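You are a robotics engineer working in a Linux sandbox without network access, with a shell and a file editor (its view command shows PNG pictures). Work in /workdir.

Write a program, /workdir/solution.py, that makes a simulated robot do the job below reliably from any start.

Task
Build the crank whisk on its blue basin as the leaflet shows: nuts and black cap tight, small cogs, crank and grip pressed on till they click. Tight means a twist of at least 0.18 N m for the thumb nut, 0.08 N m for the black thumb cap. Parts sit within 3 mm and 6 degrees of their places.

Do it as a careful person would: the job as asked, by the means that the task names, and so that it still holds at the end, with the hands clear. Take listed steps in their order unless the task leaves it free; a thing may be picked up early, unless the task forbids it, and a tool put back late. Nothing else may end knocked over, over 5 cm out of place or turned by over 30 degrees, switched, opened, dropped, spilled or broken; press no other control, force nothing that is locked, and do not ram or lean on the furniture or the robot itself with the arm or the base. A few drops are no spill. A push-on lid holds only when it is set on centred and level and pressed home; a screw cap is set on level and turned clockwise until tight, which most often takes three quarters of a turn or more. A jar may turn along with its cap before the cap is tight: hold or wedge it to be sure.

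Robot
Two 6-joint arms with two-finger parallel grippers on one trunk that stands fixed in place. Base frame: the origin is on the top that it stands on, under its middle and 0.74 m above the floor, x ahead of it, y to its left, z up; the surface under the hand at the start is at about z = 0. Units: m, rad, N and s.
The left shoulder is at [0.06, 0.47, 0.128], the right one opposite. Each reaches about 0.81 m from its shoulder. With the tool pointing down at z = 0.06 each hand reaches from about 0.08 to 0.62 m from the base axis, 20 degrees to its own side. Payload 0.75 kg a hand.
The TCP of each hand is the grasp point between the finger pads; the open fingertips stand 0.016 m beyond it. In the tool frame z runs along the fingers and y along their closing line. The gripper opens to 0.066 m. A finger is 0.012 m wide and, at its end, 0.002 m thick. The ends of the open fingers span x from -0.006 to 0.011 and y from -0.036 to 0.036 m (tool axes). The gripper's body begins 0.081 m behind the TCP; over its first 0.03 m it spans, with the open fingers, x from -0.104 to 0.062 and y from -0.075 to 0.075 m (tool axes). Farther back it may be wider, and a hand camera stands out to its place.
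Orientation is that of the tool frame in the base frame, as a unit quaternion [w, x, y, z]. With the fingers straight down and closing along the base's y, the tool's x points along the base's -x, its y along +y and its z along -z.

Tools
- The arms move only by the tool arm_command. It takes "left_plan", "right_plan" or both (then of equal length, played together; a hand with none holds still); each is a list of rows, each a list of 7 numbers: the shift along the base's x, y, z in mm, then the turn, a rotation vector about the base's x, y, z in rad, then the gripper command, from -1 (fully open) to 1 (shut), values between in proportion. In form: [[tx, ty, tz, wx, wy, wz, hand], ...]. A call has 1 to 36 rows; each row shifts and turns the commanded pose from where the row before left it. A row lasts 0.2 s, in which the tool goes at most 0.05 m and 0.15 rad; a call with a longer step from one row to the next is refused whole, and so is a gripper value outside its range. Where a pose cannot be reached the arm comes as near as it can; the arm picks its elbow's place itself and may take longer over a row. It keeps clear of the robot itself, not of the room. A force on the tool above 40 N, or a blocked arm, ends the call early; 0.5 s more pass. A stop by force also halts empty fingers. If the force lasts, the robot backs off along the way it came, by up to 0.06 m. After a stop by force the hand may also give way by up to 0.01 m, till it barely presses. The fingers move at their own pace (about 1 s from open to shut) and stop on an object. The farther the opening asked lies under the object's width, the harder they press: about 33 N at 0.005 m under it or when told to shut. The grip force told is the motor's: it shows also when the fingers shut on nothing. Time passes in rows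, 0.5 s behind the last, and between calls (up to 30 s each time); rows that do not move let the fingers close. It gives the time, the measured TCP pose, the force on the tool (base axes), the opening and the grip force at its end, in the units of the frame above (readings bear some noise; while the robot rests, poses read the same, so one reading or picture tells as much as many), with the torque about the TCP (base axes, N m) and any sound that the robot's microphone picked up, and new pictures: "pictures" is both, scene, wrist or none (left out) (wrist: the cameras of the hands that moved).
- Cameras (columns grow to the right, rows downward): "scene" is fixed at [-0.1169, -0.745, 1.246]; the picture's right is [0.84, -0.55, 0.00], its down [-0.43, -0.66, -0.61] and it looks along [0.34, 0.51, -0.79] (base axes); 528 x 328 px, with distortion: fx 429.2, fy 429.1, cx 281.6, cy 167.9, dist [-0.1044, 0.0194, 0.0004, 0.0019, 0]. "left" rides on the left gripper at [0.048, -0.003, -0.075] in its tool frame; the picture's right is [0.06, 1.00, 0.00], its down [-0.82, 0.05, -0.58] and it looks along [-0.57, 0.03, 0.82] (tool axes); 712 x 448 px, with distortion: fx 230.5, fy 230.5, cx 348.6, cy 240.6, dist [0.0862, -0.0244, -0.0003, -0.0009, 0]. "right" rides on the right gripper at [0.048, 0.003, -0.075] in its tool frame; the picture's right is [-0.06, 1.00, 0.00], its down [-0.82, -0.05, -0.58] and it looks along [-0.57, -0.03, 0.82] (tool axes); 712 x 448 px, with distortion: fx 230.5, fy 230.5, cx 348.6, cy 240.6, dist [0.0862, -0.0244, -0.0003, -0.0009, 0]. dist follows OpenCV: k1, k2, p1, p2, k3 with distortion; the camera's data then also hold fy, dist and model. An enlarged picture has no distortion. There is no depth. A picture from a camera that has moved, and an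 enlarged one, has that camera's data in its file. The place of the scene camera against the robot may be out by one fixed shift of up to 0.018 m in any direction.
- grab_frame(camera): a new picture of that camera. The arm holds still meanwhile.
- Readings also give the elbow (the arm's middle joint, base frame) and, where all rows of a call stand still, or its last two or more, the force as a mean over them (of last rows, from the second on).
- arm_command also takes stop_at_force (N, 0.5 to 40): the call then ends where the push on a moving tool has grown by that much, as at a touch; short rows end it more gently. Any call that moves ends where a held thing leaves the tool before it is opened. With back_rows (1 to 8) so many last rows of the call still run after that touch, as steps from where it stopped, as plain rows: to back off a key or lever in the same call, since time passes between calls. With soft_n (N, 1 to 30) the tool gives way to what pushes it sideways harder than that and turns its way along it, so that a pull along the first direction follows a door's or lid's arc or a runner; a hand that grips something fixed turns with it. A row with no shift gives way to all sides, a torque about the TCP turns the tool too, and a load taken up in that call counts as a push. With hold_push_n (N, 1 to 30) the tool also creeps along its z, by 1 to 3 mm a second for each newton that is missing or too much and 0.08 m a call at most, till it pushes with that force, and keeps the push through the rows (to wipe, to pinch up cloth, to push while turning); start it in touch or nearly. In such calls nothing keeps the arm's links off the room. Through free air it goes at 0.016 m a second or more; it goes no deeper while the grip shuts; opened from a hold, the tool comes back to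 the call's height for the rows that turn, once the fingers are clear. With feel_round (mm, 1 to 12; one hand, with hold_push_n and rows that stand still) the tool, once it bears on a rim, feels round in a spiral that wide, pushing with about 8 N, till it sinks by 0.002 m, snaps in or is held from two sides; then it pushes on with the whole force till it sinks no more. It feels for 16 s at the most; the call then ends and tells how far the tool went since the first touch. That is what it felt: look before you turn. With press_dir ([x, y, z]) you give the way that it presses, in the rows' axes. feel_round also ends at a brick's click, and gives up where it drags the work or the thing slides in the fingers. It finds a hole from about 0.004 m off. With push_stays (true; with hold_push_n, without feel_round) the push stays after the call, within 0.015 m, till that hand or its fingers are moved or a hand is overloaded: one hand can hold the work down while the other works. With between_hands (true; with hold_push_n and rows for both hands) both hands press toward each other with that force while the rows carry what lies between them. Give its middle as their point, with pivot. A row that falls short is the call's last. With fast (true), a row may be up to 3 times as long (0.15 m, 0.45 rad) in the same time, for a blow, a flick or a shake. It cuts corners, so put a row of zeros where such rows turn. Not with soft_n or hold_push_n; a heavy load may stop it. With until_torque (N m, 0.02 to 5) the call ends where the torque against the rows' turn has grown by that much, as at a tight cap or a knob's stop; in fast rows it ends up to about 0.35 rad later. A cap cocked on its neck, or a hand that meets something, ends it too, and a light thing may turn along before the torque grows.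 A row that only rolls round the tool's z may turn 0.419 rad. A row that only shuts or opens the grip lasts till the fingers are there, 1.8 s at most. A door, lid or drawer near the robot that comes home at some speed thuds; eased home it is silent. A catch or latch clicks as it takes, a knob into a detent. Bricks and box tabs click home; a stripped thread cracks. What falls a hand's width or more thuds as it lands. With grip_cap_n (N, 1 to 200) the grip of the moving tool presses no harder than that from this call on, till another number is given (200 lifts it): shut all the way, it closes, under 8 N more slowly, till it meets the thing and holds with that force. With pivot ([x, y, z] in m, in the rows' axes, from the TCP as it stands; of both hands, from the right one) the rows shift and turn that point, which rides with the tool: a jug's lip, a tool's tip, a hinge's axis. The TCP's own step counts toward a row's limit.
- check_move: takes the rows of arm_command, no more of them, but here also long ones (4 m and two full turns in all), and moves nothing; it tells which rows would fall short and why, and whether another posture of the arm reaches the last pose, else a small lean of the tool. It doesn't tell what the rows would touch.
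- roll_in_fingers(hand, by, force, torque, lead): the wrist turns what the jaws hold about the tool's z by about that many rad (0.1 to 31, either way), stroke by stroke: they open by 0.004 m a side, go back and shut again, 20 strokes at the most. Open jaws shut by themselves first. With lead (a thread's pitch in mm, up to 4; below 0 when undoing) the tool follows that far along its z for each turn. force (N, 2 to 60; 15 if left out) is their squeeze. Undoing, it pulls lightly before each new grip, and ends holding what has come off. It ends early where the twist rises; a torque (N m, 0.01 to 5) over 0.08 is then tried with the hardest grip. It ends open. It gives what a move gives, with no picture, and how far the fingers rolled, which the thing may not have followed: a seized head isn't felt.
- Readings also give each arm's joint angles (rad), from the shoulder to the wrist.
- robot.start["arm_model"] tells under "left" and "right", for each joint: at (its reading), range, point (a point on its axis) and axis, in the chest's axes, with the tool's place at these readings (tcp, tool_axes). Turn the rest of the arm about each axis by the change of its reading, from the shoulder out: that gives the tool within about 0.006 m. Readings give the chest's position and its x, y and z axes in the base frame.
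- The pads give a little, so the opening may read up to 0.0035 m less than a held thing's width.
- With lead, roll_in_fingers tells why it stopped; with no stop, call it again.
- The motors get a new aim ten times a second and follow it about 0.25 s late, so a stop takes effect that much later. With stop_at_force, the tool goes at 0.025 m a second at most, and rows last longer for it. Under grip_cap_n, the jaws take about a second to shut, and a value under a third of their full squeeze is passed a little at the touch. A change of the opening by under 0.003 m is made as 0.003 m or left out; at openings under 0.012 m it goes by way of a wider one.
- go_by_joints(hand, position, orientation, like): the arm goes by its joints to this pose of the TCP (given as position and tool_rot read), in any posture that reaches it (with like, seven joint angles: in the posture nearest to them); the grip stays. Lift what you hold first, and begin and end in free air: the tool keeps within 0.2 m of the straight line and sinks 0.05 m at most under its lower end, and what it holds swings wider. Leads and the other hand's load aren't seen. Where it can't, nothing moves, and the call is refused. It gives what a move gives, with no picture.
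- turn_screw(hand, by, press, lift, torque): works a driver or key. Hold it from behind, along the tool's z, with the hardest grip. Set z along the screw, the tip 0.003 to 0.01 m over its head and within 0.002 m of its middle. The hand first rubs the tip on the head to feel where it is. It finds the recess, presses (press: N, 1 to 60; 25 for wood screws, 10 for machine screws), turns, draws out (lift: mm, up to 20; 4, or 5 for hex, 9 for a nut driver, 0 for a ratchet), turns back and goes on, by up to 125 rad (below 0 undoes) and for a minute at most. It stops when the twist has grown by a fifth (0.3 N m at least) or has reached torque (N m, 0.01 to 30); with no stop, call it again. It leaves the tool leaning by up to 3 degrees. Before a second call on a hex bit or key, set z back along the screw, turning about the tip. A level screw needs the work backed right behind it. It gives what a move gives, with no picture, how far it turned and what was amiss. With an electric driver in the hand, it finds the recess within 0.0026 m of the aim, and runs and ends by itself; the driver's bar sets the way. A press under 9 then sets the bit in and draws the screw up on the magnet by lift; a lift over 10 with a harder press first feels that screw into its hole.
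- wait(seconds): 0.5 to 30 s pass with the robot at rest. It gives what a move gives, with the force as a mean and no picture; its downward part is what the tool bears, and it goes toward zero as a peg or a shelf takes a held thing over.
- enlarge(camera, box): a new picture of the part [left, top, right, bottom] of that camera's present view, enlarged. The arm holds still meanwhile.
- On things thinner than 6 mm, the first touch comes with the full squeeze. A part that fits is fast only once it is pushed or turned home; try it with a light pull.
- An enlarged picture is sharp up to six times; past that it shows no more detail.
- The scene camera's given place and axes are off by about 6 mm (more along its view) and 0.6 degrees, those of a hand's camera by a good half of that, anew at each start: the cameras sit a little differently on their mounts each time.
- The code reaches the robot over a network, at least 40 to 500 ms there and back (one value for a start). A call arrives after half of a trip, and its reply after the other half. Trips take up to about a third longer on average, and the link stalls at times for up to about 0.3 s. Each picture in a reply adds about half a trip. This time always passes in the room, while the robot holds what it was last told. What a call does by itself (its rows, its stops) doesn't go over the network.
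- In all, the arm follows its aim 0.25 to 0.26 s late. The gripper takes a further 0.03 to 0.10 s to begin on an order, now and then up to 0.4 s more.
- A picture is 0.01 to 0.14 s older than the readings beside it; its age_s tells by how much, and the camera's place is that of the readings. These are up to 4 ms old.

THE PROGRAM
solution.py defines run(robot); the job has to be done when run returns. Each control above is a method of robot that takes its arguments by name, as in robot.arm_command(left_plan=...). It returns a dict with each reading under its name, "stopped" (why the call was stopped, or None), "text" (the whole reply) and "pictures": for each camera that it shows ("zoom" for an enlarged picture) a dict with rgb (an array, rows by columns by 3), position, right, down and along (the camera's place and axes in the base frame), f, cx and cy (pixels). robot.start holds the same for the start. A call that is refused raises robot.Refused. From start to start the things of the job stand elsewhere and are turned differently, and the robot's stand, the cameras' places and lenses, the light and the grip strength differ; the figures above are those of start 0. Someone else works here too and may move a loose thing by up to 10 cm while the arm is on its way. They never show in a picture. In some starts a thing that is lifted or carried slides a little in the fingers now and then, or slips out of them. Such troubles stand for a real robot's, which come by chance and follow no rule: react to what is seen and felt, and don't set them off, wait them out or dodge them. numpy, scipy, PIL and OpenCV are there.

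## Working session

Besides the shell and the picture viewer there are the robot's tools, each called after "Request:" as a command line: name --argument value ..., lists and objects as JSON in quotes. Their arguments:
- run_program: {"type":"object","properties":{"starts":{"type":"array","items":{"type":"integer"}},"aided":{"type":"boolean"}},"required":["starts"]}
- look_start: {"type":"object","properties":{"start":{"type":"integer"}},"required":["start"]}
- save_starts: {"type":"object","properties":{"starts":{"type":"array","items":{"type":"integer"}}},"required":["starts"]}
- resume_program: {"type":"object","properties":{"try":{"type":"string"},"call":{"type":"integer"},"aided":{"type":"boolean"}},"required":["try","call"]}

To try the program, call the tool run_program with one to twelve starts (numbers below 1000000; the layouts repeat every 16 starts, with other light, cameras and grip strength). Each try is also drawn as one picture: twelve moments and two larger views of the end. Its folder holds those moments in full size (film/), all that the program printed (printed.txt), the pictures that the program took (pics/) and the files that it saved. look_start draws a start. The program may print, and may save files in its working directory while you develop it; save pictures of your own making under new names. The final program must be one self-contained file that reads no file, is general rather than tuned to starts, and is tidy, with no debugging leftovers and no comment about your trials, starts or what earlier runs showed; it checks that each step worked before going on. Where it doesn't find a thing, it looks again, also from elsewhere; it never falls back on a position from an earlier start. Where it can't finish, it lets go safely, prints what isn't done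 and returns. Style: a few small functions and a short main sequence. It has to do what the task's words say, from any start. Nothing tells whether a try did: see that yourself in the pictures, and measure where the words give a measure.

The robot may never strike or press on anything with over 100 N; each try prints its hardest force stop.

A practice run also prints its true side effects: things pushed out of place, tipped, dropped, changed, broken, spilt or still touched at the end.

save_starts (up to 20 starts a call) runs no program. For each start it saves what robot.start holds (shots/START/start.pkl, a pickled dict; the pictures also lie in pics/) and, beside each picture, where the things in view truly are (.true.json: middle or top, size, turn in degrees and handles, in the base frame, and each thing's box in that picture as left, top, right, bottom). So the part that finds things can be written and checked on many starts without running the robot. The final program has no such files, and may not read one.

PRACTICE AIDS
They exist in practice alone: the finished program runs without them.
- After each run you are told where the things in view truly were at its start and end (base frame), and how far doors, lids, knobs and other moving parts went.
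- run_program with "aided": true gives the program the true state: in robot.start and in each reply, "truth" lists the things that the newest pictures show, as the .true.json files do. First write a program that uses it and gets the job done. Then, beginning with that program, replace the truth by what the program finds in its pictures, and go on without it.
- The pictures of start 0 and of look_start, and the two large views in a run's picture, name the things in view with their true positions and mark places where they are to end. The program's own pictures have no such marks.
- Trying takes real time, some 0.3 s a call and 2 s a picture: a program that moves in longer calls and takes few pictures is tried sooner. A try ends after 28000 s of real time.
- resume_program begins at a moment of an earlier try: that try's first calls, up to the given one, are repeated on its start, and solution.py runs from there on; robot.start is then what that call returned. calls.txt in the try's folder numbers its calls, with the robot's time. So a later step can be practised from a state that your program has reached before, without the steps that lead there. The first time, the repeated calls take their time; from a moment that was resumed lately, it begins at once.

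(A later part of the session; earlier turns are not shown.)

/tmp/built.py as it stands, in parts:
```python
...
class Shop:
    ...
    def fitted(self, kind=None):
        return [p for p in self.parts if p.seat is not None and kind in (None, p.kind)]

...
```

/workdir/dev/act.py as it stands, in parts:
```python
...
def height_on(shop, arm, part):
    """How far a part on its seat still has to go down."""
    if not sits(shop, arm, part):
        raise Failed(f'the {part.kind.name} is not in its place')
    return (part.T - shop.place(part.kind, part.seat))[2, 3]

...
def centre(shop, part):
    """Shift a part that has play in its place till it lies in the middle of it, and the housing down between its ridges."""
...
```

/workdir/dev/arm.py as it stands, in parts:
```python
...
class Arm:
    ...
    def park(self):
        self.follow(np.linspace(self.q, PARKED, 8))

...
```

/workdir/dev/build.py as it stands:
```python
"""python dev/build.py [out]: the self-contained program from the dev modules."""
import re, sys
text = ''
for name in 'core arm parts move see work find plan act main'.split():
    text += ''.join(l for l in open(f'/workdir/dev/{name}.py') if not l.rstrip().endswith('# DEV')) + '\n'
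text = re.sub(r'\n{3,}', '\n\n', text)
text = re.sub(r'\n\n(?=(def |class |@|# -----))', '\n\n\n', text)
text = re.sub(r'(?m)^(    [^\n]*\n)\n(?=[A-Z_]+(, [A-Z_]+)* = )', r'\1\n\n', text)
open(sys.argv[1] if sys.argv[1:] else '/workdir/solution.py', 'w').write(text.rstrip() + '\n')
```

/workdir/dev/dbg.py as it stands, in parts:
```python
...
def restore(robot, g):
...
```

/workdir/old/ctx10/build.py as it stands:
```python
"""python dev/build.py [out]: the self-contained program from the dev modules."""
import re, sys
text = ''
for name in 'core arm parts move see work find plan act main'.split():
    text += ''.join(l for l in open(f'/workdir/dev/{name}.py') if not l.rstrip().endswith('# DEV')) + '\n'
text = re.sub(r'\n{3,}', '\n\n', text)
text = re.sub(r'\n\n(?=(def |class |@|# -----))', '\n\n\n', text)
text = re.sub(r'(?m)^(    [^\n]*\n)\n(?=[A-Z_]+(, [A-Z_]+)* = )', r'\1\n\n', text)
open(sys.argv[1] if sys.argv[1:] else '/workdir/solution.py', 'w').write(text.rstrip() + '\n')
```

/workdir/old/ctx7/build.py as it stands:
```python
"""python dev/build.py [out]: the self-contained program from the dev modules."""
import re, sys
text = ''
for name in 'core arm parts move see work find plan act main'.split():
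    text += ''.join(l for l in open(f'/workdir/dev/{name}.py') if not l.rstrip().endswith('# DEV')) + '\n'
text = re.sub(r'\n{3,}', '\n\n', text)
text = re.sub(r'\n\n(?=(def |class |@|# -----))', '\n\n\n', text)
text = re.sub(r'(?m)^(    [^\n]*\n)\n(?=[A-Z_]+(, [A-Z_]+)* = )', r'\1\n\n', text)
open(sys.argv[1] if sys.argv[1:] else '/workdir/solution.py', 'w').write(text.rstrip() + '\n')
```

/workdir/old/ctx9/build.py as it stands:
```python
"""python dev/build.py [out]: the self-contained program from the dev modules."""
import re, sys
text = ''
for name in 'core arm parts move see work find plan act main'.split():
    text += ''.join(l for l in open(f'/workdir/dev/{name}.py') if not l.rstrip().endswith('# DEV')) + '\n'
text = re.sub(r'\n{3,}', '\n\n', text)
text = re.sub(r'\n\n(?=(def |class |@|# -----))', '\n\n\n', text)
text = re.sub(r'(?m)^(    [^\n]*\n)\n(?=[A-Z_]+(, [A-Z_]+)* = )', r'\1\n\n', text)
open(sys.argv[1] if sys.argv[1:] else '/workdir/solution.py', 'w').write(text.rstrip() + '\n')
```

```bash
cd /workdir; cat > solution.py <<'EOF'
import sys; sys.path.insert(0, '/workdir/dev')
import main
from main import *
import traceback
def run(robot):
    try:
        shop = restore(robot, vars(main))
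        part, = shop.fitted(HOUSING)
        part.fast = False
        height_on(shop, shop.arms[1], part)
        centre(shop, part)
        log('ALL DONE', shop.arms[0].robot.t)
        for arm in shop.arms:
            park(shop, arm)
    except Exception:
        log('GAVE UP', traceback.format_exc()); print('gave up')
EOF
sed -n 860,880p runs/040_start221/log.txt | cut -c1-200; sed -n 972,978p runs/040_start221/calls.txt | cut -c1-150
```

```text
  lower 0 [-0.04 -0.98 15.06  0.23 -0.06 -0.15] lead [-1. -1. -7.  4.  1. -5.]
  lower 0 [-0.12 -1.3   7.99 -0.41  0.44 -0.12] lead [-0. -6. -8.  3.  1. -4.]
  lower 0 [-0.21 -1.27  5.12 -0.72  0.6  -0.1 ] lead [-1. -4. -8.  4.  1. -4.]
    aim 2 0.49 above 5.325
  lower 0 [ 0.7   0.39  4.83  0.78 -0.34  0.37] lead [-0. -6.  3.  3. -7.  1.]
  lower 0 [ 0.94  0.93  4.53  0.86 -0.41  0.2 ] lead [-1.  1.  2.  4. -4. -2.]
  lower 0 [ 0.34  0.43  2.73  0.87 -0.24  0.06] lead [ 0. 10. -5.  1.  1. -3.]
  lower 1 [0.34 0.33 2.54 0.47 0.17 0.07] lead [  1.   2.   8.  -0. -11.  -2.]
  lower 1 [ 0.33  0.41  2.43  0.63  0.18 -0.09] lead [ 2. 12.  5. -2. -7. -4.]
  see housing 0.93 at [  5.51  -4.29 119.88] moved [ 0.27  0.32  0.01  1.9  -1.01 -0.14] | err [-0.69 -0.91  0.77] tilt 2.7/2 yaw -97.0
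   [k203]
  held [ 3.38 -0.5  28.32] [-0.09  0.01 -1.  ] width 54.9
  on [ 0.7   0.74  2.44  2.54 -0.83 -0.22]
    relax [ -0.1  -18.12  -4.83   0.05  -1.07  -1.04] 
  see whisk 0.54 at [ 5.12 -5.28 -0.46] moved [ 0.3  -0.25 -0.4  -0.12 -0.15  0.39] | err [-0.04 -0.16 -0.56] tilt 0.2/0 yaw -97.0
   [k204]
  see housing 0.76 at [  5.44  -4.2  119.89] moved [ 0.61  0.85  2.84  1.55 -0.21 -0.53] | err [-0.61 -0.58  0.78] tilt 1.6/2 yaw -97.0
   [k205]
  seated [ 0.61  0.85  2.84  1.55 -0.21 -0.53] basin [ 4.84 -5.05 -6.  ]
== CK done housing call 975 t 1320.5
INSTALL crank [ 0.  0. 50.]
972 1317.8 s enlarge
973 1319.1 s wait
974 1319.2 s enlarge
975 1320.5 s wait
976 1323.3 s arm_command
977 1325.0 s arm_command
978 1326.1 s wait
```

Request:
resume_program --try "040_start221" --call 975 --aided true

```text
start 221: the program ran to its end; ended at 1367 s after 56 calls; force stops 0; side effects: none; picture: runs/041_start221/film.png
truly, at the start (base frame, m): eared whisking basin middle [0.345, -0.05, 0.072], turned -90.0 degrees; whisk bridge middle [0.335, 0.25, 0.061], turned -90.0 degrees; wire beater middle [0.48, 0.033, 0.068], turned -112.0 degrees; wire beater middle [0.458, 0.205, 0.068], turned -79.0 degrees; splash guard middle [0.457, -0.275, 0.027], turned -90.0 degrees; splash guard middle [0.367, -0.275, 0.027], turned -90.0 degrees; drive cog middle [0.199, -0.289, 0.038], turned -93.0 degrees; cog housing middle [0.448, -0.402, 0.026], turned 169.0 degrees; small cog middle [0.254, -0.524, 0.01], turned 171.0 degrees; thumb nut middle [0.196, 0.151, 0.02], turned 33.0 degrees; small cog middle [0.184, -0.1, 0.022], turned -22.0 degrees; thumb nut middle [0.202, 0.242, 0.02], turned -172.0 degrees; crank arm middle [0.347, -0.488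, 0.027], turned 6.0 degrees; black thumb cap middle [0.216, -0.05, 0.021], turned -88.0 degrees; crank grip middle [0.516, -0.562, 0.012], turned -96.0 degrees; whisk board middle [0.345, -0.05, 0.016], turned -90.0 degrees
truly, at the end (base frame, m): eared whisking basin middle [0.35, -0.055, 0.072], turned -97.0 degrees; whisk bridge middle [0.35, -0.056, 0.144], turned 83.0 degrees; wire beater middle [0.346, -0.089, 0.08], turned -142.0 degrees; wire beater middle [0.354, -0.021, 0.08], turned -110.0 degrees; splash guard middle [0.458, -0.275, 0.027], turned -90.0 degrees; splash guard middle [0.368, -0.275, 0.027], turned -90.0 degrees; drive cog middle [0.35, -0.055, 0.143], turned 146.0 degrees; cog housing middle [0.35, -0.054, 0.131], turned -96.0 degrees; thumb nut middle [0.361, 0.042, 0.125], turned 10.0 degrees; small cog middle [0.354, -0.021, 0.128], turned -1.0 degrees; thumb nut middle [0.339, -0.151, 0.125], turned 24.0 degrees; crank arm middle [0.347, -0.488, 0.027], turned 6.0 degrees; black thumb cap middle [0.216, -0.05, 0.021], turned -89.0 degrees; crank grip middle [0.516, -0.562, 0.012], turned -96.0 degrees; whisk leaflet middle [0.629, -0.324, 0.133], turned -89.0 degrees
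```

```bash
cd /workdir; cut -c1-220 runs/041_start221/log.txt | head -50
```

```text
restored /workdir/runs/040_start221/ck/1320.5_975.pkl 1320.5
  see whisk 0.71 at [ 5.17 -5.04 -0.27] moved [ 0.33  0.02  0.19  0.35 -0.17 -0.47] | err [-0.02 -0.4  -0.37] tilt 0.4/0 yaw -97.0
   [k1]
  see housing 0.76 at [  5.31  -3.93 119.95] moved [ 0.47  1.76  2.72  1.51 -0.27 -0.05] | err [-0.76 -0.3   0.84] tilt 1.5/2 yaw -97.0
   [k2]
  seated [ 0.47  1.76  2.72  1.51 -0.27 -0.05] basin [ 4.84 -5.69 -6.47]
CENTRE [0.4  1.39 2.72 0.   0.   0.  ]
  handiest right 0.063 64 [ 0.    0.13 -0.99]
  travel right [  4.77  -8.45 188.83] spare 4.218 top 188.841
  see whisk 0.74 at [ 4.81 -4.65 -0.33] moved [-0.03  1.04 -0.06  0.39 -0.14  0.07] | err [-0.33 -0.07 -0.43] tilt 0.4/0 yaw -97.0
   [k3]
  see housing 0.78 at [  5.27  -4.18 120.05] moved [ 0.32 -0.17  0.16  1.25 -0.21 -0.05] | err [-0.78 -0.48  0.94] tilt 1.3/2 yaw -97.0
   [k4]
  see whisk 0.8 at [ 4.98 -5.19 -0.08] moved [ 0.42  0.2   0.25 -0.01 -0.12  0.  ] | err [-0.15 -0.18 -0.18] tilt 0.1/0 yaw -97.0
   [k5]
  see housing 0.76 at [  5.48  -4.16 119.97] moved [ 0.01 -0.21 -0.33  0.29 -0.02 -0.11] | err [-0.57 -0.53  0.87] tilt 1.6/2 yaw -97.0
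   [k6]
    aim 1 0.84 above 0.423
    relax [ -0.17 -17.77  -0.37   0.02  -5.85  -0.16] 
  see whisk 0.74 at [ 4.89 -5.18 -0.17] moved [ 0.14 -0.01 -0.09  0.01 -0.11 -0.01] | err [-0.22 -0.18 -0.27] tilt 0.1/0 yaw -97.0
   [k7]
  see housing 0.81 at [  5.75  -4.26 119.94] moved [ 0.32 -0.08  0.05  0.31 -0.04  0.01] | err [-0.32 -0.71 -0.17] tilt 1.9/2 yaw -97.0
   [k8]
    aim 5 0.485 above -0.121
    relax [ -0.57 -18.65  -3.94  -0.01  -1.38  -0.24] 
  see whisk 0.79 at [ 4.91 -4.96 -0.63] moved [ 0.21  0.23 -0.46  0.07 -0.09  0.03] | err [-0.19 -0.03 -0.73] tilt 0.1/0 yaw -97.0
   [k9]
  see housing 0.76 at [  4.45  -4.21 119.84] moved [-1.33 -0.05  0.36 -0.35  0.11 -0.05] | err [-0.59 -0.58  0.73] tilt 1.5/2 yaw -97.0
   [k10]
  seated [-0.28  0.88  2.97  1.52 -0.16 -0.2 ] basin [ 4.73 -5.09 -6.37]
CENTRE [-0.32  0.51  2.96  0.    0.    0.  ]
  handiest right 0.063 64 [ 0.    0.13 -0.99]
  travel right [  3.95  -8.74 188.72] spare 9.878 top 188.762
  see whisk 0.75 at [ 5.25 -5.01 -0.27] moved [ 0.51  0.09  0.36  0.37 -0.22 -0.09] | err [ 0.01 -0.4  -0.37] tilt 0.4/0 yaw -97.0
   [k11]
  see housing 0.77 at [  4.43  -4.34 120.1 ] moved [-0.08  0.86 -0.09  1.29 -0.17 -0.09] | err [-0.62 -0.66  0.99] tilt 1.3/2 yaw -97.0
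   [k12]
  see whisk 0.78 at [ 4.97 -4.72  0.34] moved [ 0.15  0.99  0.61  0.01 -0.1   0.06] | err [-0.13  0.28  0.24] tilt 0.1/0 yaw -97.0
   [k13]
  see housing 0.79 at [  4.43  -3.99 119.88] moved [ 0.04 -0.63 -0.83  0.61  0.14 -0.07] | err [-0.58 -0.45  0.77] tilt 1.9/2 yaw -97.0
   [k14]
    aim 1 0.284 above -0.471
    relax [  0. -18.   0.   0.  -6.   0.] 
  see whisk 0.74 at [ 4.63 -5.13 -0.05] moved [-0.16 -0.41 -0.38  0.   -0.05 -0.  ] | err [-0.43 -0.14 -0.15] tilt 0.1/0 yaw -97.0
   [k15]
  see housing 0.8 at [  4.01  -4.34 120.02] moved [-0.16  0.06  0.53  0.09 -0.05 -0.13] | err [-0.01 -0.83 -0.09] tilt 2.0/2 yaw -97.0
   [k16]
    aim 2 0.446 above -1.131
    relax [  0.72 -18.89  -2.    -2.09  -2.83   1.17] 
  see whisk 0.74 at [ 4.81 -4.87 -1.19] moved [ 0.28  0.27 -1.14  0.38 -0.14  0.16] | err [-0.33 -0.27 -1.29] tilt 0.4/0 yaw -97.0
```

```bash
cd /workdir; cut -c1-200 runs/041_start221/log.txt | grep -v "\[k" | tail -n +36 | head -40; cat runs/041_start221/printed.txt | head
```

```text
  seated [ 0.05  0.56  1.64  0.06 -0.06  0.08] basin [ 4.55 -5.58 -6.24]
CENTRE [0.03 0.54 1.64 0.   0.   0.  ]
ALL DONE 1362.2
  travel right [ -74.09 -420.08  318.25] spare 3.017 top 318.246
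```

```bash
cd /workdir; for f in runs/03[2-9]*/log.txt runs/040*/log.txt; do grep -B4 "CK done housing" $f | grep "seated" | sed "s|^|$f |" | cut -c1-120; done; for f in runs/03[2-9]*/log.txt runs/040*/log.txt; do grep -B5 "CK done housing" $f | grep "see housing" | sed "s|.*err||" ; done
```

```text
runs/032_start48/log.txt   seated [  -0.81   -0.15    0.53   -0.02    0.28 -178.66] basin [-1.1  -0.46 -1.51]
runs/032_start58/log.txt   seated [   0.82   -0.18    0.45   -0.54    0.41 -179.  ] basin [ 1.21 -1.4  -6.92]
runs/032_start60/log.txt   seated [ -0.61   0.11   0.72   2.67   0.14 178.74] basin [ 1.15 -2.31  0.49]
runs/034_start49/log.txt   seated [ 0.32  0.27  0.82  0.12  0.04 -0.14] basin [-1.28  0.01 -0.36]
runs/034_start50/log.txt   seated [ 0.01 -0.88 -0.01  0.03  0.25 -0.24] basin [1.39 1.49 3.58]
runs/034_start52/log.txt   seated [-0.77 -0.87  0.17 -0.2   0.91  0.25] basin [-0.37 -2.64 -2.2 ]
runs/034_start53/log.txt   seated [-2.05 -0.97  0.64  0.49  5.35  0.19] basin [-0.41  0.49  0.76]
runs/034_start54/log.txt   seated [ 0.36 -0.3   0.63 -0.17 -0.88  0.18] basin [ 2.33 -1.09  0.46]
runs/037_start81/log.txt   seated [ 0.66 -0.68  0.4  -0.08  0.14 -0.34] basin [1.   1.52 2.06]
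runs/037_start82/log.txt   seated [ 0.3  -0.47  0.42  0.14  0.03 -0.04] basin [  2.26 -10.88   2.53]
runs/037_start89/log.txt   seated [-0.21  0.14  0.25 -0.07 -0.16 -0.  ] basin [ 0.52 -1.17  0.39]
runs/037_start94/log.txt   seated [ 0.17  0.06 -0.16  0.03 -0.01 -0.02] basin [ 3.44 -2.26 -5.43]
runs/038_start102/log.txt   seated [ 0.78 -0.11  1.16  0.22  0.02  0.19] basin [-1.44 -1.27  1.9 ]
runs/038_start106/log.txt   seated [-0.01 -0.48  0.68  0.17 -0.01 -0.26] basin [ 1.86  0.51 -1.1 ]
runs/038_start108/log.txt   seated [ 0.08 -0.47  1.17  0.03  0.13 -0.02] basin [1.45 1.33 0.53]
runs/038_start88/log.txt   seated [ 0.75  0.6   0.19 -0.34 -0.22 -1.49] basin [ 0.86 -0.38 -2.99]
runs/038_start95/log.txt   seated [-0.09  0.04  0.19 -0.06  0.08  0.03] basin [ 2.81 -1.07 -3.59]
runs/038_start96/log.txt   seated [0.78 0.05 0.45 0.09 0.02 0.34] basin [ 3.64 10.62  4.15]
runs/038_start99/log.txt   seated [ 0.16  0.07  0.19 -0.12  0.03 -0.17] basin [-0.59  0.2  -0.41]
runs/040_start202/log.txt   seated [-0.09 -0.9   0.67  0.17  0.15 -0.24] basin [0.11 1.37 1.37]
runs/040_start208/log.txt   seated [-0.38 -0.37  0.45  0.22  0.15 -0.14] basin [2.23 0.56 0.77]
runs/040_start209/log.txt   seated [-0.76 -0.61  0.45  0.26  0.04  0.03] basin [-2.44 -0.69 -0.61]
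runs/040_start210/log.txt   seated [-0.31 -0.54  0.29  0.03  0.03  0.06] basin [-1.94  0.58  3.06]
runs/040_start211/log.txt   seated [-0.41 -2.23  0.31  0.15  0.08 -0.35] basin [ 0.87 -0.19  0.16]
runs/040_start212/log.txt   seated [-0.49  0.01  0.4   0.5   0.19 -0.16] basin [ 1.33 -0.92  1.03]
runs/040_start213/log.txt   seated [-0.41 -0.55  0.7   0.32  0.11 -0.13] basin [ 0.19 -2.3  -0.92]
runs/040_start214/log.txt   seated [0.17 0.25 0.53 0.09 0.09 0.02] basin [ 0.79  1.58 -1.93]
runs/040_start215/log.txt   seated [-0.15  0.71  0.39  0.08 -0.01  0.06] basin [-2.37 -3.84 -5.08]
runs/040_start221/log.txt   seated [ 0.61  0.85  2.84  1.55 -0.21 -0.53] basin [ 4.84 -5.05 -6.  ]
 [-0.9  -0.65  0.76] tilt 0.2/0 yaw -91.0
 [ 1.11 -0.64  0.31] tilt 0.4/0 yaw 83.0
 [0.95 0.82 0.93] tilt 1.7/0 yaw 90.0
 [-0.95  0.25  0.25] tilt 0.1/0 yaw -90.0
 [ 0.45 -0.4   0.53] tilt 0.3/0 yaw -87.0
 [-0.91 -0.46  0.2 ] tilt 0.9/0 yaw 88.0
 [-0.16 -0.6  -0.21] tilt 5.4/0 yaw 91.0
 [ 1.47 -0.35  0.91] tilt 0.9/0 yaw -89.0
 [-0.34  1.02  1.22] tilt 3.1/2 yaw -91.0
 [-0.11 -0.04  0.9 ] tilt 0.4/0 yaw 96.0
 [-0.17  1.24  0.48] tilt 0.4/0 yaw 97.0
 [ 0.62 -0.71  1.51] tilt 0.2/0 yaw -89.0
 [0.67 0.75 0.69] tilt 0.5/0 yaw -92.0
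 [-0.3  -0.14  0.67] tilt 0.2/0 yaw -88.0
 [ 0.57 -0.38  0.94] tilt 0.1/0 yaw -88.0
 [0.27 0.99 0.17] tilt 0.2/0 yaw 90.0
 [-0.4  -0.21  1.09] tilt 0.0/0 yaw 85.0
 [1.34 0.57 1.2 ] tilt 0.2/0 yaw -88.0
 [ 0.85 -1.01  0.84] tilt 0.2/0 yaw 89.0
 [ 0.56 -0.15  1.  ] tilt 0.1/0 yaw 90.0
 [-0.44 -0.7   0.4 ] tilt 0.4/0 yaw 86.0
 [-1.27 -1.08  0.5 ] tilt 0.1/0 yaw 86.0
 [ 0.42 -0.35  0.1 ] tilt 0.1/0 yaw 94.0
 [-0.43  0.3   0.32] tilt 0.1/0 yaw 89.0
 [ 1.05 -1.57  0.68] tilt 0.2/0 yaw 91.0
 [0.89 0.14 0.42] tilt 0.3/0 yaw 91.0
 [ 0.81 -0.36  0.15] tilt 0.3/0 yaw 89.0
 [ 0.76 -0.96  0.7 ] tilt 0.0/0 yaw -87.0
 [ 0.48 -0.46  0.44] tilt 0.2/0 yaw -90.0
 [ 0.88 -0.03 -0.26] tilt 0.5/0 yaw 91.0
 [ 0.8  -0.93  0.4 ] tilt 0.3/0 yaw 89.0
 [0.98 0.8  0.69] tilt 0.1/0 yaw -92.0
 [-0.53 -0.15  0.39] tilt 0.1/0 yaw -95.0
 [-0.61 -0.58  0.78] tilt 1.6/2 yaw -97.0
```

```bash
cd /workdir; python dev/build.py; wc solution.py; python -m pyflakes solution.py 2>&1 | head; grep -n "log(\|DEV\|checkpoint\|open(\|truth\|keep(" solution.py | head; python -c "
import importlib.util,sys,time
t=time.time();s=importlib.util.spec_from_file_location('s','solution.py');m=importlib.util.module_from_spec(s);s.loader.exec_module(m);print('ok',time.time()-t)"; cp solution.py old/ctx10/solution_a.py; sed -n 1,30p solution.py
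```

```text
 1690 10775 80334 solution.py
python3.13: No module named pyflakes
194:        log = np.log(rgb.astype(np.float32) + 12)
ok 0.9495692253112793
"""Builds the crank whisk on its basin. The job's sequence is run(), at the end. Lengths are in mm.

Each thing is a wire model that is fitted to the edges in the hand cameras' pictures. The arms learn from such fits
how their readings are off, search the table, and then look at each part before, while and after they fit it.
"""
from contextlib import suppress
from functools import lru_cache

import cv2
import numpy as np
from numpy.linalg import inv, norm
from scipy.sparse.csgraph import dijkstra
from scipy.spatial import ConvexHull, cKDTree
from scipy.spatial.transform import Rotation

X, Y, Z = np.eye(3)
cv2.setNumThreads(1)


class Failed(Exception):
    """A step that did not work."""


# ---------------------------------------------------------------- poses


def unit(v):
    return v / np.maximum(norm(v, axis=-1, keepdims=True), 1e-12)
```

Request:
run_program --starts '[300,301,302,303,304,305,306,307,308,309]'

```text
start 300: the program ran to its end; ended at 1941 s after 1362 calls; force stops 0; side effects: none; picture: runs/042_start300/film.png
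truly, at the start (base frame, m): eared whisking basin middle [0.345, -0.05, 0.072], turned -90.0 degrees; whisk bridge middle [0.335, 0.25, 0.061], turned -90.0 degrees; wire beater middle [0.44, 0.15, 0.068], turned -90.0 degrees; wire beater middle [0.26, 0.144, 0.068], turned -97.0 degrees; splash guard middle [0.457, -0.275, 0.027], turned -90.0 degrees; splash guard middle [0.367, -0.275, 0.027], turned -90.0 degrees; drive cog middle [0.301, -0.352, 0.038], turned -5.0 degrees; cog housing middle [0.311, -0.497, 0.026], turned 158.0 degrees; small cog middle [0.217, -0.093, 0.022], turned -50.0 degrees; thumb nut middle [0.154, -0.003, 0.013], turned -80.0 degrees; small cog middle [0.218, -0.292, 0.022], turned -55.0 degrees; thumb nut middle [0.452, 0.263, 0.02], turned -16.0 degrees; crank arm middle [0.322, -0.408, 0.027], turned -177.0 degrees; black thumb cap middle [0.256, 0.356, 0.021], turned 65.0 degrees; crank grip middle [0.17, -0.206, 0.019], turned 167.0 degrees; whisk leaflet middle [0.63, -0.336, 0.133], turned -89.0 degrees
truly, at the end (base frame, m): eared whisking basin middle [0.347, -0.052, 0.072], turned -96.0 degrees; whisk bridge middle [0.348, -0.052, 0.144], turned 84.0 degrees; wire beater middle [0.351, -0.018, 0.08], turned -122.0 degrees; wire beater middle [0.344, -0.086, 0.08], turned -97.0 degrees; splash guard middle [0.293, -0.046, 0.115], turned 85.0 degrees; splash guard middle [0.402, -0.057, 0.115], turned -96.0 degrees; drive cog middle [0.348, -0.053, 0.143], turned -55.0 degrees; cog housing middle [0.347, -0.053, 0.131], turned 85.0 degrees; thumb nut middle [0.337, -0.148, 0.125], turned -85.0 degrees; thumb nut middle [0.358, 0.045, 0.125], turned -140.0 degrees; crank arm middle [0.346, -0.078, 0.172], turned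 -95.0 degrees; black thumb cap middle [0.348, -0.052, 0.179], turned 147.0 degrees; crank grip middle [0.343, -0.108, 0.185], turned 135.0 degrees; whisk leaflet middle [0.63, -0.336, 0.133], turned -89.0 degrees
Mishap: the thumb nut is not where it was.
The whisk is built.

start 301: the program ran to its end; ended at 1719 s after 1301 calls; force stops 0; side effects: none; picture: runs/042_start301/film.png
truly, at the start (base frame, m): eared whisking basin middle [0.345, -0.05, 0.072], turned -90.0 degrees; whisk bridge middle [0.335, 0.25, 0.061], turned -90.0 degrees; wire beater middle [0.48, 0.033, 0.068], turned -112.0 degrees; wire beater middle [0.458, 0.205, 0.068], turned -79.0 degrees; splash guard middle [0.457, -0.275, 0.027], turned -90.0 degrees; splash guard middle [0.367, -0.275, 0.027], turned -90.0 degrees; drive cog middle [0.199, -0.289, 0.038], turned -93.0 degrees; cog housing middle [0.448, -0.402, 0.026], turned 169.0 degrees; small cog middle [0.254, -0.524, 0.01], turned 171.0 degrees; thumb nut middle [0.196, 0.151, 0.02], turned 33.0 degrees; small cog middle [0.184, -0.1, 0.022], turned -22.0 degrees; thumb nut middle [0.202, 0.242, 0.02], turned -172.0 degrees; crank arm middle [0.347, -0.488, 0.027], turned 6.0 degrees; black thumb cap middle [0.216, -0.05, 0.021], turned -88.0 degrees; crank grip middle [0.516, -0.562, 0.012], turned -96.0 degrees; whisk board middle [0.345, -0.05, 0.016], turned -90.0 degrees
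truly, at the end (base frame, m): eared whisking basin middle [0.345, -0.05, 0.072], turned -91.0 degrees; whisk bridge middle [0.345, -0.051, 0.144], turned 89.0 degrees; wire beater middle [0.344, -0.085, 0.08], turned -121.0 degrees; wire beater middle [0.345, -0.016, 0.08], turned -105.0 degrees; splash guard middle [0.29, -0.051, 0.115], turned 89.0 degrees; splash guard middle [0.4, -0.05, 0.115], turned -90.0 degrees; drive cog middle [0.345, -0.051, 0.143], turned 147.0 degrees; cog housing middle [0.345, -0.051, 0.131], turned -91.0 degrees; thumb nut middle [0.347, 0.047, 0.125], turned 21.0 degrees; small cog middle [0.345, -0.016, 0.128], turned -112.0 degrees; thumb nut middle [0.343, -0.147, 0.125], turned -28.0 degrees; crank arm middle [0.345, -0.077, 0.172], turned -89.0 degrees; black thumb cap middle [0.345, -0.051, 0.179], turned -66.0 degrees; crank grip middle [0.345, -0.107, 0.185], turned 86.0 degrees; whisk leaflet middle [0.629, -0.324, 0.133], turned -89.0 degrees
The whisk is built.

start 302: the program ran to its end; ended at 1833 s after 1519 calls; force stops 0; side effects: none; picture: runs/042_start302/film.png
truly, at the start (base frame, m): eared whisking basin middle [0.344, -0.004, 0.072], turned -90.0 degrees; whisk bridge middle [0.333, 0.296, 0.061], turned -90.0 degrees; wire beater middle [0.611, 0.027, 0.022], turned 92.0 degrees; wire beater middle [0.422, 0.273, 0.068], turned 87.0 degrees; splash guard middle [0.456, -0.229, 0.027], turned -90.0 degrees; splash guard middle [0.366, -0.229, 0.027], turned -90.0 degrees; drive cog middle [0.183, -0.098, 0.038], turned 104.0 degrees; cog housing middle [0.444, -0.417, 0.026], turned -76.0 degrees; small cog middle [0.151, 0.149, 0.012], turned -73.0 degrees; thumb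 nut middle [0.163, 0.337, 0.013], turned 77.0 degrees; small cog middle [0.216, -0.482, 0.013], turned 0.0 degrees; thumb nut middle [0.186, 0.213, 0.02], turned -126.0 degrees; crank arm middle [0.218, -0.341, 0.027], turned -137.0 degrees; black thumb cap middle [0.265, 0.137, 0.021], turned 172.0 degrees; crank grip middle [0.339, -0.362, 0.024], turned 142.0 degrees; whisk board middle [0.344, -0.004, 0.016], turned -90.0 degrees
truly, at the end (base frame, m): eared whisking basin middle [0.343, -0.006, 0.072], turned -91.0 degrees; whisk bridge middle [0.342, -0.005, 0.144], turned -91.0 degrees; wire beater middle [0.343, 0.029, 0.08], turned 118.0 degrees; wire beater middle [0.342, -0.039, 0.08], turned 62.0 degrees; splash guard middle [0.396, -0.006, 0.115], turned -91.0 degrees; splash guard middle [0.288, -0.004, 0.115], turned 89.0 degrees; drive cog middle [0.342, -0.005, 0.143], turned 99.0 degrees; cog housing middle [0.342, -0.004, 0.131], turned 88.0 degrees; thumb nut middle [0.341, -0.103, 0.125], turned -129.0 degrees; thumb nut middle [0.345, 0.091, 0.125], turned -163.0 degrees; crank arm middle [0.342, -0.03, 0.172], turned -90.0 degrees; black thumb cap middle [0.342, -0.005, 0.179], turned 163.0 degrees; crank grip middle [0.342, -0.061, 0.185], turned -106.0 degrees
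Mishap: the whisk is not where it was.
The whisk is built.

start 303: the program ran to its end; ended at 578 s after 439 calls; force stops 0; side effects: none; picture: runs/042_start303/film.png
truly, at the start (base frame, m): eared whisking basin middle [0.34, -0.004, 0.072], turned -91.0 degrees; whisk bridge middle [0.334, 0.297, 0.061], turned -91.0 degrees; wire beater middle [0.5, 0.142, 0.068], turned -58.0 degrees; wire beater middle [0.468, 0.267, 0.068], turned 88.0 degrees; splash guard middle [0.45, -0.23, 0.027], turned -91.0 degrees; splash guard middle [0.36, -0.229, 0.027], turned -91.0 degrees; drive cog middle [0.28, -0.353, 0.038], turned -134.0 degrees; cog housing middle [0.418, -0.378, 0.026], turned 34.0 degrees; small cog middle [0.184, -0.249, 0.022], turned 179.0 degrees; thumb nut middle [0.429, 0.361, 0.02], turned 44.0 degrees; small cog middle [0.164, -0.081, 0.016], turned -50.0 degrees; thumb nut middle [0.198, 0.08, 0.02], turned 173.0 degrees; crank arm middle [0.282, -0.185, 0.027], turned -52.0 degrees; black thumb cap middle [0.247, 0.409, 0.021], turned -49.0 degrees; crank grip middle [0.382, -0.54, 0.012], turned 118.0 degrees; whisk board middle [0.34, -0.004, 0.016], turned -91.0 degrees
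truly, at the end (base frame, m): eared whisking basin middle [0.34, -0.004, 0.072], turned -91.0 degrees; whisk bridge middle [0.334, 0.297, 0.061], turned -91.0 degrees; wire beater middle [0.34, -0.037, 0.08], turned -91.0 degrees; wire beater middle [0.341, 0.031, 0.08], turned 42.0 degrees; splash guard middle [0.45, -0.23, 0.027], turned -91.0 degrees; splash guard middle [0.36, -0.229, 0.027], turned -91.0 degrees; drive cog middle [0.28, -0.353, 0.038], turned -134.0 degrees; cog housing middle [0.418, -0.378, 0.026], turned 34.0 degrees; small cog middle [0.184, -0.249, 0.022], turned 179.0 degrees; thumb nut middle [0.429, 0.361, 0.02], turned 44.0 degrees; thumb nut middle [0.198, 0.08, 0.02], turned 173.0 degrees; crank arm middle [0.282, -0.185, 0.027], turned -52.0 degrees; black thumb cap middle [0.247, 0.409, 0.021], turned -49.0 degrees; crank grip middle [0.382, -0.54, 0.012], turned 118.0 degrees
Mishap: the arm was held up on its way.
Mishap: the arm was held up on its way.
Mishap: the arm was held up on its way.
Mishap: the arm was held up on its way.
Mishap: the arm was held up on its way.
Mishap: the arm was held up on its way.
Mishap: the arm was held up on its way.
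Mishap: the arm was held up on its way.
Stopped: the arm was held up on its way. Not done: bridge, thumb nut, thumb nut, small cog, small cog, drive cog, housing, crank, grip, thumb cap, guard, guard

start 304: the program ran to its end; ended at 1772 s after 1403 calls; force stops 0; side effects: none; picture: runs/042_start304/film.png
truly, at the start (base frame, m): eared whisking basin middle [0.345, 0.0, 0.072], turned -90.0 degrees; whisk bridge middle [0.335, 0.3, 0.061], turned -90.0 degrees; wire beater middle [0.504, 0.146, 0.068], turned 80.0 degrees; wire beater middle [0.473, 0.341, 0.068], turned 51.0 degrees; splash guard middle [0.457, -0.225, 0.027], turned -90.0 degrees; splash guard middle [0.198, -0.125, 0.027], turned -83.0 degrees; drive cog middle [0.384, -0.298, 0.038], turned -108.0 degrees; cog housing middle [0.459, -0.434, 0.026], turned 110.0 degrees; small cog middle [0.204, -0.021, 0.022], turned -89.0 degrees; thumb nut middle [0.267, 0.169, 0.02], turned -70.0 degrees; small cog middle [0.47, -0.334, 0.022], turned 143.0 degrees; thumb nut middle [0.215, 0.165, 0.02], turned -175.0 degrees; crank arm middle [0.223, -0.302, 0.027], turned 152.0 degrees; black thumb cap middle [0.236, 0.236, 0.021], turned -98.0 degrees; crank grip middle [0.309, -0.412, 0.025], turned 77.0 degrees; whisk board middle [0.345, 0.0, 0.016], turned -90.0 degrees
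truly, at the end (base frame, m): eared whisking basin middle [0.345, 0.0, 0.072], turned -87.0 degrees; whisk bridge middle [0.345, 0.0, 0.144], turned -87.0 degrees; wire beater middle [0.347, -0.034, 0.08], turned 63.0 degrees; wire beater middle [0.343, 0.033, 0.08], turned 3.0 degrees; splash guard middle [0.292, -0.004, 0.115], turned 93.0 degrees; splash guard middle [0.4, 0.001, 0.115], turned -87.0 degrees; drive cog middle [0.345, 0.0, 0.143], turned -47.0 degrees; cog housing middle [0.346, 0.0, 0.131], turned 94.0 degrees; thumb nut middle [0.35, -0.097, 0.125], turned -68.0 degrees; small cog middle [0.347, -0.034, 0.128], turned -32.0 degrees; thumb nut middle [0.34, 0.097, 0.125], turned 140.0 degrees; crank arm middle [0.347, -0.026, 0.172], turned -87.0 degrees; black thumb cap middle [0.345, 0.0, 0.179], turned 79.0 degrees; crank grip middle [0.348, -0.056, 0.185], turned -90.0 degrees
Mishap: the thumb nut is not where it was.
Mishap: the guard has slipped.
The whisk is built.

start 305: the program ran to its end; ended at 1643 s after 1373 calls; force stops 0; side effects: none; picture: runs/042_start305/film.png
truly, at the start (base frame, m): eared whisking basin middle [0.345, 0.0, 0.072], turned -90.0 degrees; whisk bridge middle [0.335, 0.3, 0.061], turned -90.0 degrees; wire beater middle [0.48, 0.186, 0.068], turned 29.0 degrees; wire beater middle [0.422, 0.367, 0.068], turned 119.0 degrees; splash guard middle [0.457, -0.225, 0.027], turned -90.0 degrees; splash guard middle [0.367, -0.225, 0.027], turned -90.0 degrees; drive cog middle [0.221, -0.24, 0.038], turned 47.0 degrees; cog housing middle [0.455, -0.39, 0.026], turned -90.0 degrees; small cog middle [0.168, 0.069, 0.016], turned 101.0 degrees; thumb nut middle [0.409, 0.164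, 0.02], turned -129.0 degrees; small cog middle [0.2, 0.02, 0.022], turned -44.0 degrees; thumb nut middle [0.214, 0.146, 0.02], turned 127.0 degrees; crank arm middle [0.281, -0.349, 0.027], turned -164.0 degrees; black thumb cap middle [0.25, 0.423, 0.021], turned -78.0 degrees; crank grip middle [0.29, -0.425, 0.024], turned -16.0 degrees; whisk board middle [0.345, 0.0, 0.016], turned -90.0 degrees
truly, at the end (base frame, m): eared whisking basin middle [0.347, -0.003, 0.072], turned -91.0 degrees; whisk bridge middle [0.347, -0.004, 0.144], turned -90.0 degrees; wire beater middle [0.348, 0.031, 0.08], turned -2.0 degrees; wire beater middle [0.347, -0.037, 0.08], turned 77.0 degrees; splash guard middle [0.402, -0.003, 0.115], turned -91.0 degrees; splash guard middle [0.294, -0.002, 0.115], turned 90.0 degrees; drive cog middle [0.347, -0.004, 0.143], turned -32.0 degrees; cog housing middle [0.347, -0.003, 0.131], turned -90.0 degrees; thumb nut middle [0.346, -0.1, 0.125], turned -81.0 degrees; thumb nut middle [0.348, 0.094, 0.125], turned 70.0 degrees; crank arm middle [0.348, -0.029, 0.172], turned -88.0 degrees; black thumb cap middle [0.347, -0.004, 0.179], turned 4.0 degrees; crank grip middle [0.349, -0.059, 0.185], turned -81.0 degrees
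Mishap: the housing is not where it was.
Mishap: the guard has slipped out.
The whisk is built.

start 306: the program ran to its end; ended at 1875 s after 1520 calls; force stops 0; side effects: none; picture: runs/042_start306/film.png
truly, at the start (base frame, m): eared whisking basin middle [0.345, 0.05, 0.072], turned -90.0 degrees; whisk bridge middle [0.335, 0.35, 0.061], turned -90.0 degrees; wire beater middle [0.47, 0.219, 0.068], turned 6.0 degrees; wire beater middle [0.492, 0.338, 0.068], turned -115.0 degrees; splash guard middle [0.457, -0.175, 0.027], turned -90.0 degrees; splash guard middle [0.264, -0.215, 0.027], turned -65.0 degrees; drive cog middle [0.263, -0.429, 0.032], turned -6.0 degrees; cog housing middle [0.414, -0.33, 0.026], turned 58.0 degrees; small cog middle [0.326, -0.343, 0.022], turned 148.0 degrees; thumb nut middle [0.166, 0.249, 0.008], turned 165.0 degrees; small cog middle [0.218, 0.011, 0.022], turned -70.0 degrees; thumb nut middle [0.259, 0.438, 0.02], turned 59.0 degrees; crank arm middle [0.162, -0.112, 0.019], turned 88.0 degrees; black thumb cap middle [0.41, 0.389, 0.021], turned -67.0 degrees; crank grip middle [0.232, -0.365, 0.024], turned -82.0 degrees; whisk board middle [0.345, 0.05, 0.016], turned -90.0 degrees
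truly, at the end (base frame, m): eared whisking basin middle [0.348, 0.047, 0.072], turned -92.0 degrees; whisk bridge middle [0.347, 0.048, 0.144], turned -92.0 degrees; wire beater middle [0.349, 0.081, 0.08], turned -15.0 degrees; wire beater middle [0.347, 0.013, 0.08], turned -166.0 degrees; splash guard middle [0.401, 0.044, 0.115], turned -93.0 degrees; splash guard middle [0.293, 0.049, 0.115], turned 88.0 degrees; drive cog middle [0.347, 0.048, 0.143], turned -157.0 degrees; cog housing middle [0.347, 0.047, 0.131], turned -92.0 degrees; thumb nut middle [0.352, 0.144, 0.125], turned 106.0 degrees; small cog middle [0.349, 0.081, 0.128], turned 152.0 degrees; thumb nut middle [0.344, -0.05, 0.125], turned 143.0 degrees; crank arm middle [0.347, 0.022, 0.172], turned -91.0 degrees; black thumb cap middle [0.347, 0.048, 0.179], turned -122.0 degrees; crank grip middle [0.347, -0.009, 0.185], turned -90.0 degrees
Mishap: the crank is not where it was.
Mishap: the crank has slipped.
Mishap: the guard is not where it was.
The whisk is built.

start 307: the program ran to its end; ended at 1946 s after 1482 calls; force stops 0; side effects: none; picture: runs/042_start307/film.png
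truly, at the start (base frame, m): eared whisking basin middle [0.345, 0.0, 0.072], turned -90.0 degrees; whisk bridge middle [0.335, 0.3, 0.061], turned -90.0 degrees; wire beater middle [0.468, 0.19, 0.068], turned -53.0 degrees; wire beater middle [0.06, 0.279, 0.022], turned -111.0 degrees; splash guard middle [0.457, -0.225, 0.027], turned -90.0 degrees; splash guard middle [0.367, -0.225, 0.027], turned -90.0 degrees; drive cog middle [0.273, -0.48, 0.032], turned -87.0 degrees; cog housing middle [0.443, -0.435, 0.026], turned -69.0 degrees; small cog middle [0.184, -0.241, 0.022], turned 116.0 degrees; thumb nut middle [0.183, -0.051, 0.02], turned -139.0 degrees; small cog middle [0.231, -0.121, 0.022], turned 86.0 degrees; thumb nut middle [0.417, 0.356, 0.02], turned 2.0 degrees; crank arm middle [0.349, -0.433, 0.027], turned -61.0 degrees; black thumb cap middle [0.215, 0.386, 0.021], turned -36.0 degrees; crank grip middle [0.289, -0.35, 0.024], turned 84.0 degrees; whisk leaflet middle [0.625, -0.27, 0.133], turned -90.0 degrees
truly, at the end (base frame, m): eared whisking basin middle [0.346, -0.001, 0.072], turned -89.0 degrees; whisk bridge middle [0.346, -0.002, 0.144], turned -89.0 degrees; wire beater middle [0.347, -0.035, 0.08], turned -71.0 degrees; wire beater middle [0.345, 0.033, 0.08], turned 168.0 degrees; splash guard middle [0.4, 0.001, 0.115], turned -89.0 degrees; splash guard middle [0.292, -0.002, 0.115], turned 91.0 degrees; drive cog middle [0.346, -0.002, 0.143], turned 124.0 degrees; cog housing middle [0.346, -0.002, 0.131], turned -88.0 degrees; thumb nut middle [0.348, -0.098, 0.125], turned -162.0 degrees; thumb nut middle [0.344, 0.096, 0.125], turned -76.0 degrees; crank arm middle [0.346, -0.028, 0.172], turned -89.0 degrees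; black thumb cap middle [0.346, -0.002, 0.179], turned 78.0 degrees; crank grip middle [0.347, -0.058, 0.185], turned -78.0 degrees
Mishap: the small cog is not well in the hand.
Mishap: the thumb cap is not where it was.
The whisk is built.

start 308: the program ran to its end; ended at 1909 s after 1461 calls; force stops 0; side effects: none; picture: runs/042_start308/film.png
truly, at the start (base frame, m): eared whisking basin middle [0.345, 0.0, 0.072], turned -90.0 degrees; whisk bridge middle [0.335, 0.3, 0.061], turned -90.0 degrees; wire beater middle [0.48, 0.208, 0.068], turned -153.0 degrees; wire beater middle [0.487, 0.342, 0.068], turned -55.0 degrees; splash guard middle [0.426, -0.268, 0.027], turned 100.0 degrees; splash guard middle [0.191, -0.214, 0.027], turned -104.0 degrees; drive cog middle [0.338, -0.237, 0.038], turned 146.0 degrees; cog housing middle [0.441, -0.474, 0.023], turned 7.0 degrees; small cog middle [0.192, -0.017, 0.022], turned -162.0 degrees; thumb nut middle [0.31, -0.145, 0.02], turned 4.0 degrees; small cog middle [0.395, -0.158, 0.022], turned -128.0 degrees; thumb nut middle [0.273, 0.249, 0.02], turned 59.0 degrees; crank arm middle [0.321, -0.319, 0.027], turned 115.0 degrees; black thumb cap middle [0.233, 0.055, 0.021], turned -47.0 degrees; crank grip middle [0.228, -0.334, 0.024], turned 90.0 degrees; whisk board middle [0.345, 0.0, 0.016], turned -90.0 degrees
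truly, at the end (base frame, m): eared whisking basin middle [0.347, 0.0, 0.072], turned -90.0 degrees; whisk bridge middle [0.348, 0.0, 0.144], turned -91.0 degrees; wire beater middle [0.346, -0.034, 0.08], turned 176.0 degrees; wire beater middle [0.347, 0.034, 0.08], turned -105.0 degrees; splash guard middle [0.401, -0.001, 0.115], turned -90.0 degrees; splash guard middle [0.293, -0.001, 0.115], turned 90.0 degrees; drive cog middle [0.347, 0.0, 0.143], turned -157.0 degrees; cog housing middle [0.346, 0.0, 0.131], turned 91.0 degrees; small cog middle [0.347, 0.034, 0.128], turned 23.0 degrees; thumb nut middle [0.346, -0.097, 0.125], turned -14.0 degrees; thumb nut middle [0.347, 0.097, 0.125], turned 17.0 degrees; crank arm middle [0.348, -0.025, 0.172], turned -89.0 degrees; black thumb cap middle [0.348, 0.0, 0.179], turned -165.0 degrees; crank grip middle [0.348, -0.056, 0.185], turned -56.0 degrees
Mishap: the whisk is not where it was.
The whisk is built.

start 309: the program ran to its end; ended at 1695 s after 1365 calls; force stops 0; side effects: none; picture: runs/042_start309/film.png
truly, at the start (base frame, m): eared whisking basin middle [0.345, 0.0, 0.072], turned -90.0 degrees; whisk bridge middle [0.335, 0.3, 0.061], turned -90.0 degrees; wire beater middle [0.488, 0.065, 0.068], turned -14.0 degrees; wire beater middle [0.469, 0.394, 0.068], turned -90.0 degrees; splash guard middle [0.457, -0.225, 0.027], turned -90.0 degrees; splash guard middle [0.378, -0.252, 0.027], turned 94.0 degrees; drive cog middle [0.274, -0.279, 0.038], turned 118.0 degrees; cog housing middle [0.284, -0.431, 0.026], turned -120.0 degrees; small cog middle [0.203, 0.077, 0.022], turned -60.0 degrees; thumb nut middle [0.184, 0.136, 0.02], turned -35.0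 degrees; small cog middle [0.453, -0.474, 0.01], turned -29.0 degrees; thumb nut middle [0.184, 0.327, 0.02], turned 113.0 degrees; crank arm middle [0.192, -0.246, 0.027], turned 118.0 degrees; black thumb cap middle [0.533, 0.277, 0.013], turned 98.0 degrees; crank grip middle [0.198, -0.129, 0.025], turned -52.0 degrees; whisk board middle [0.345, 0.0, 0.016], turned -90.0 degrees
truly, at the end (base frame, m): eared whisking basin middle [0.346, -0.001, 0.072], turned -89.0 degrees; whisk bridge middle [0.345, -0.001, 0.144], turned 91.0 degrees; wire beater middle [0.346, -0.035, 0.08], turned -28.0 degrees; wire beater middle [0.345, 0.033, 0.08], turned -135.0 degrees; splash guard middle [0.399, 0.002, 0.115], turned -89.0 degrees; splash guard middle [0.291, -0.002, 0.115], turned 91.0 degrees; drive cog middle [0.344, -0.001, 0.143], turned -146.0 degrees; cog housing middle [0.345, -0.001, 0.131], turned 91.0 degrees; small cog middle [0.345, 0.033, 0.128], turned 161.0 degrees; thumb nut middle [0.344, 0.096, 0.125], turned -27.0 degrees; small cog middle [0.346, -0.035, 0.128], turned -129.0 degrees; thumb nut middle [0.347, -0.098, 0.125], turned -126.0 degrees; crank arm middle [0.344, -0.027, 0.172], turned -90.0 degrees; black thumb cap middle [0.345, -0.001, 0.179], turned -113.0 degrees; crank grip middle [0.344, -0.057, 0.185], turned -128.0 degrees
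The whisk is built.
```

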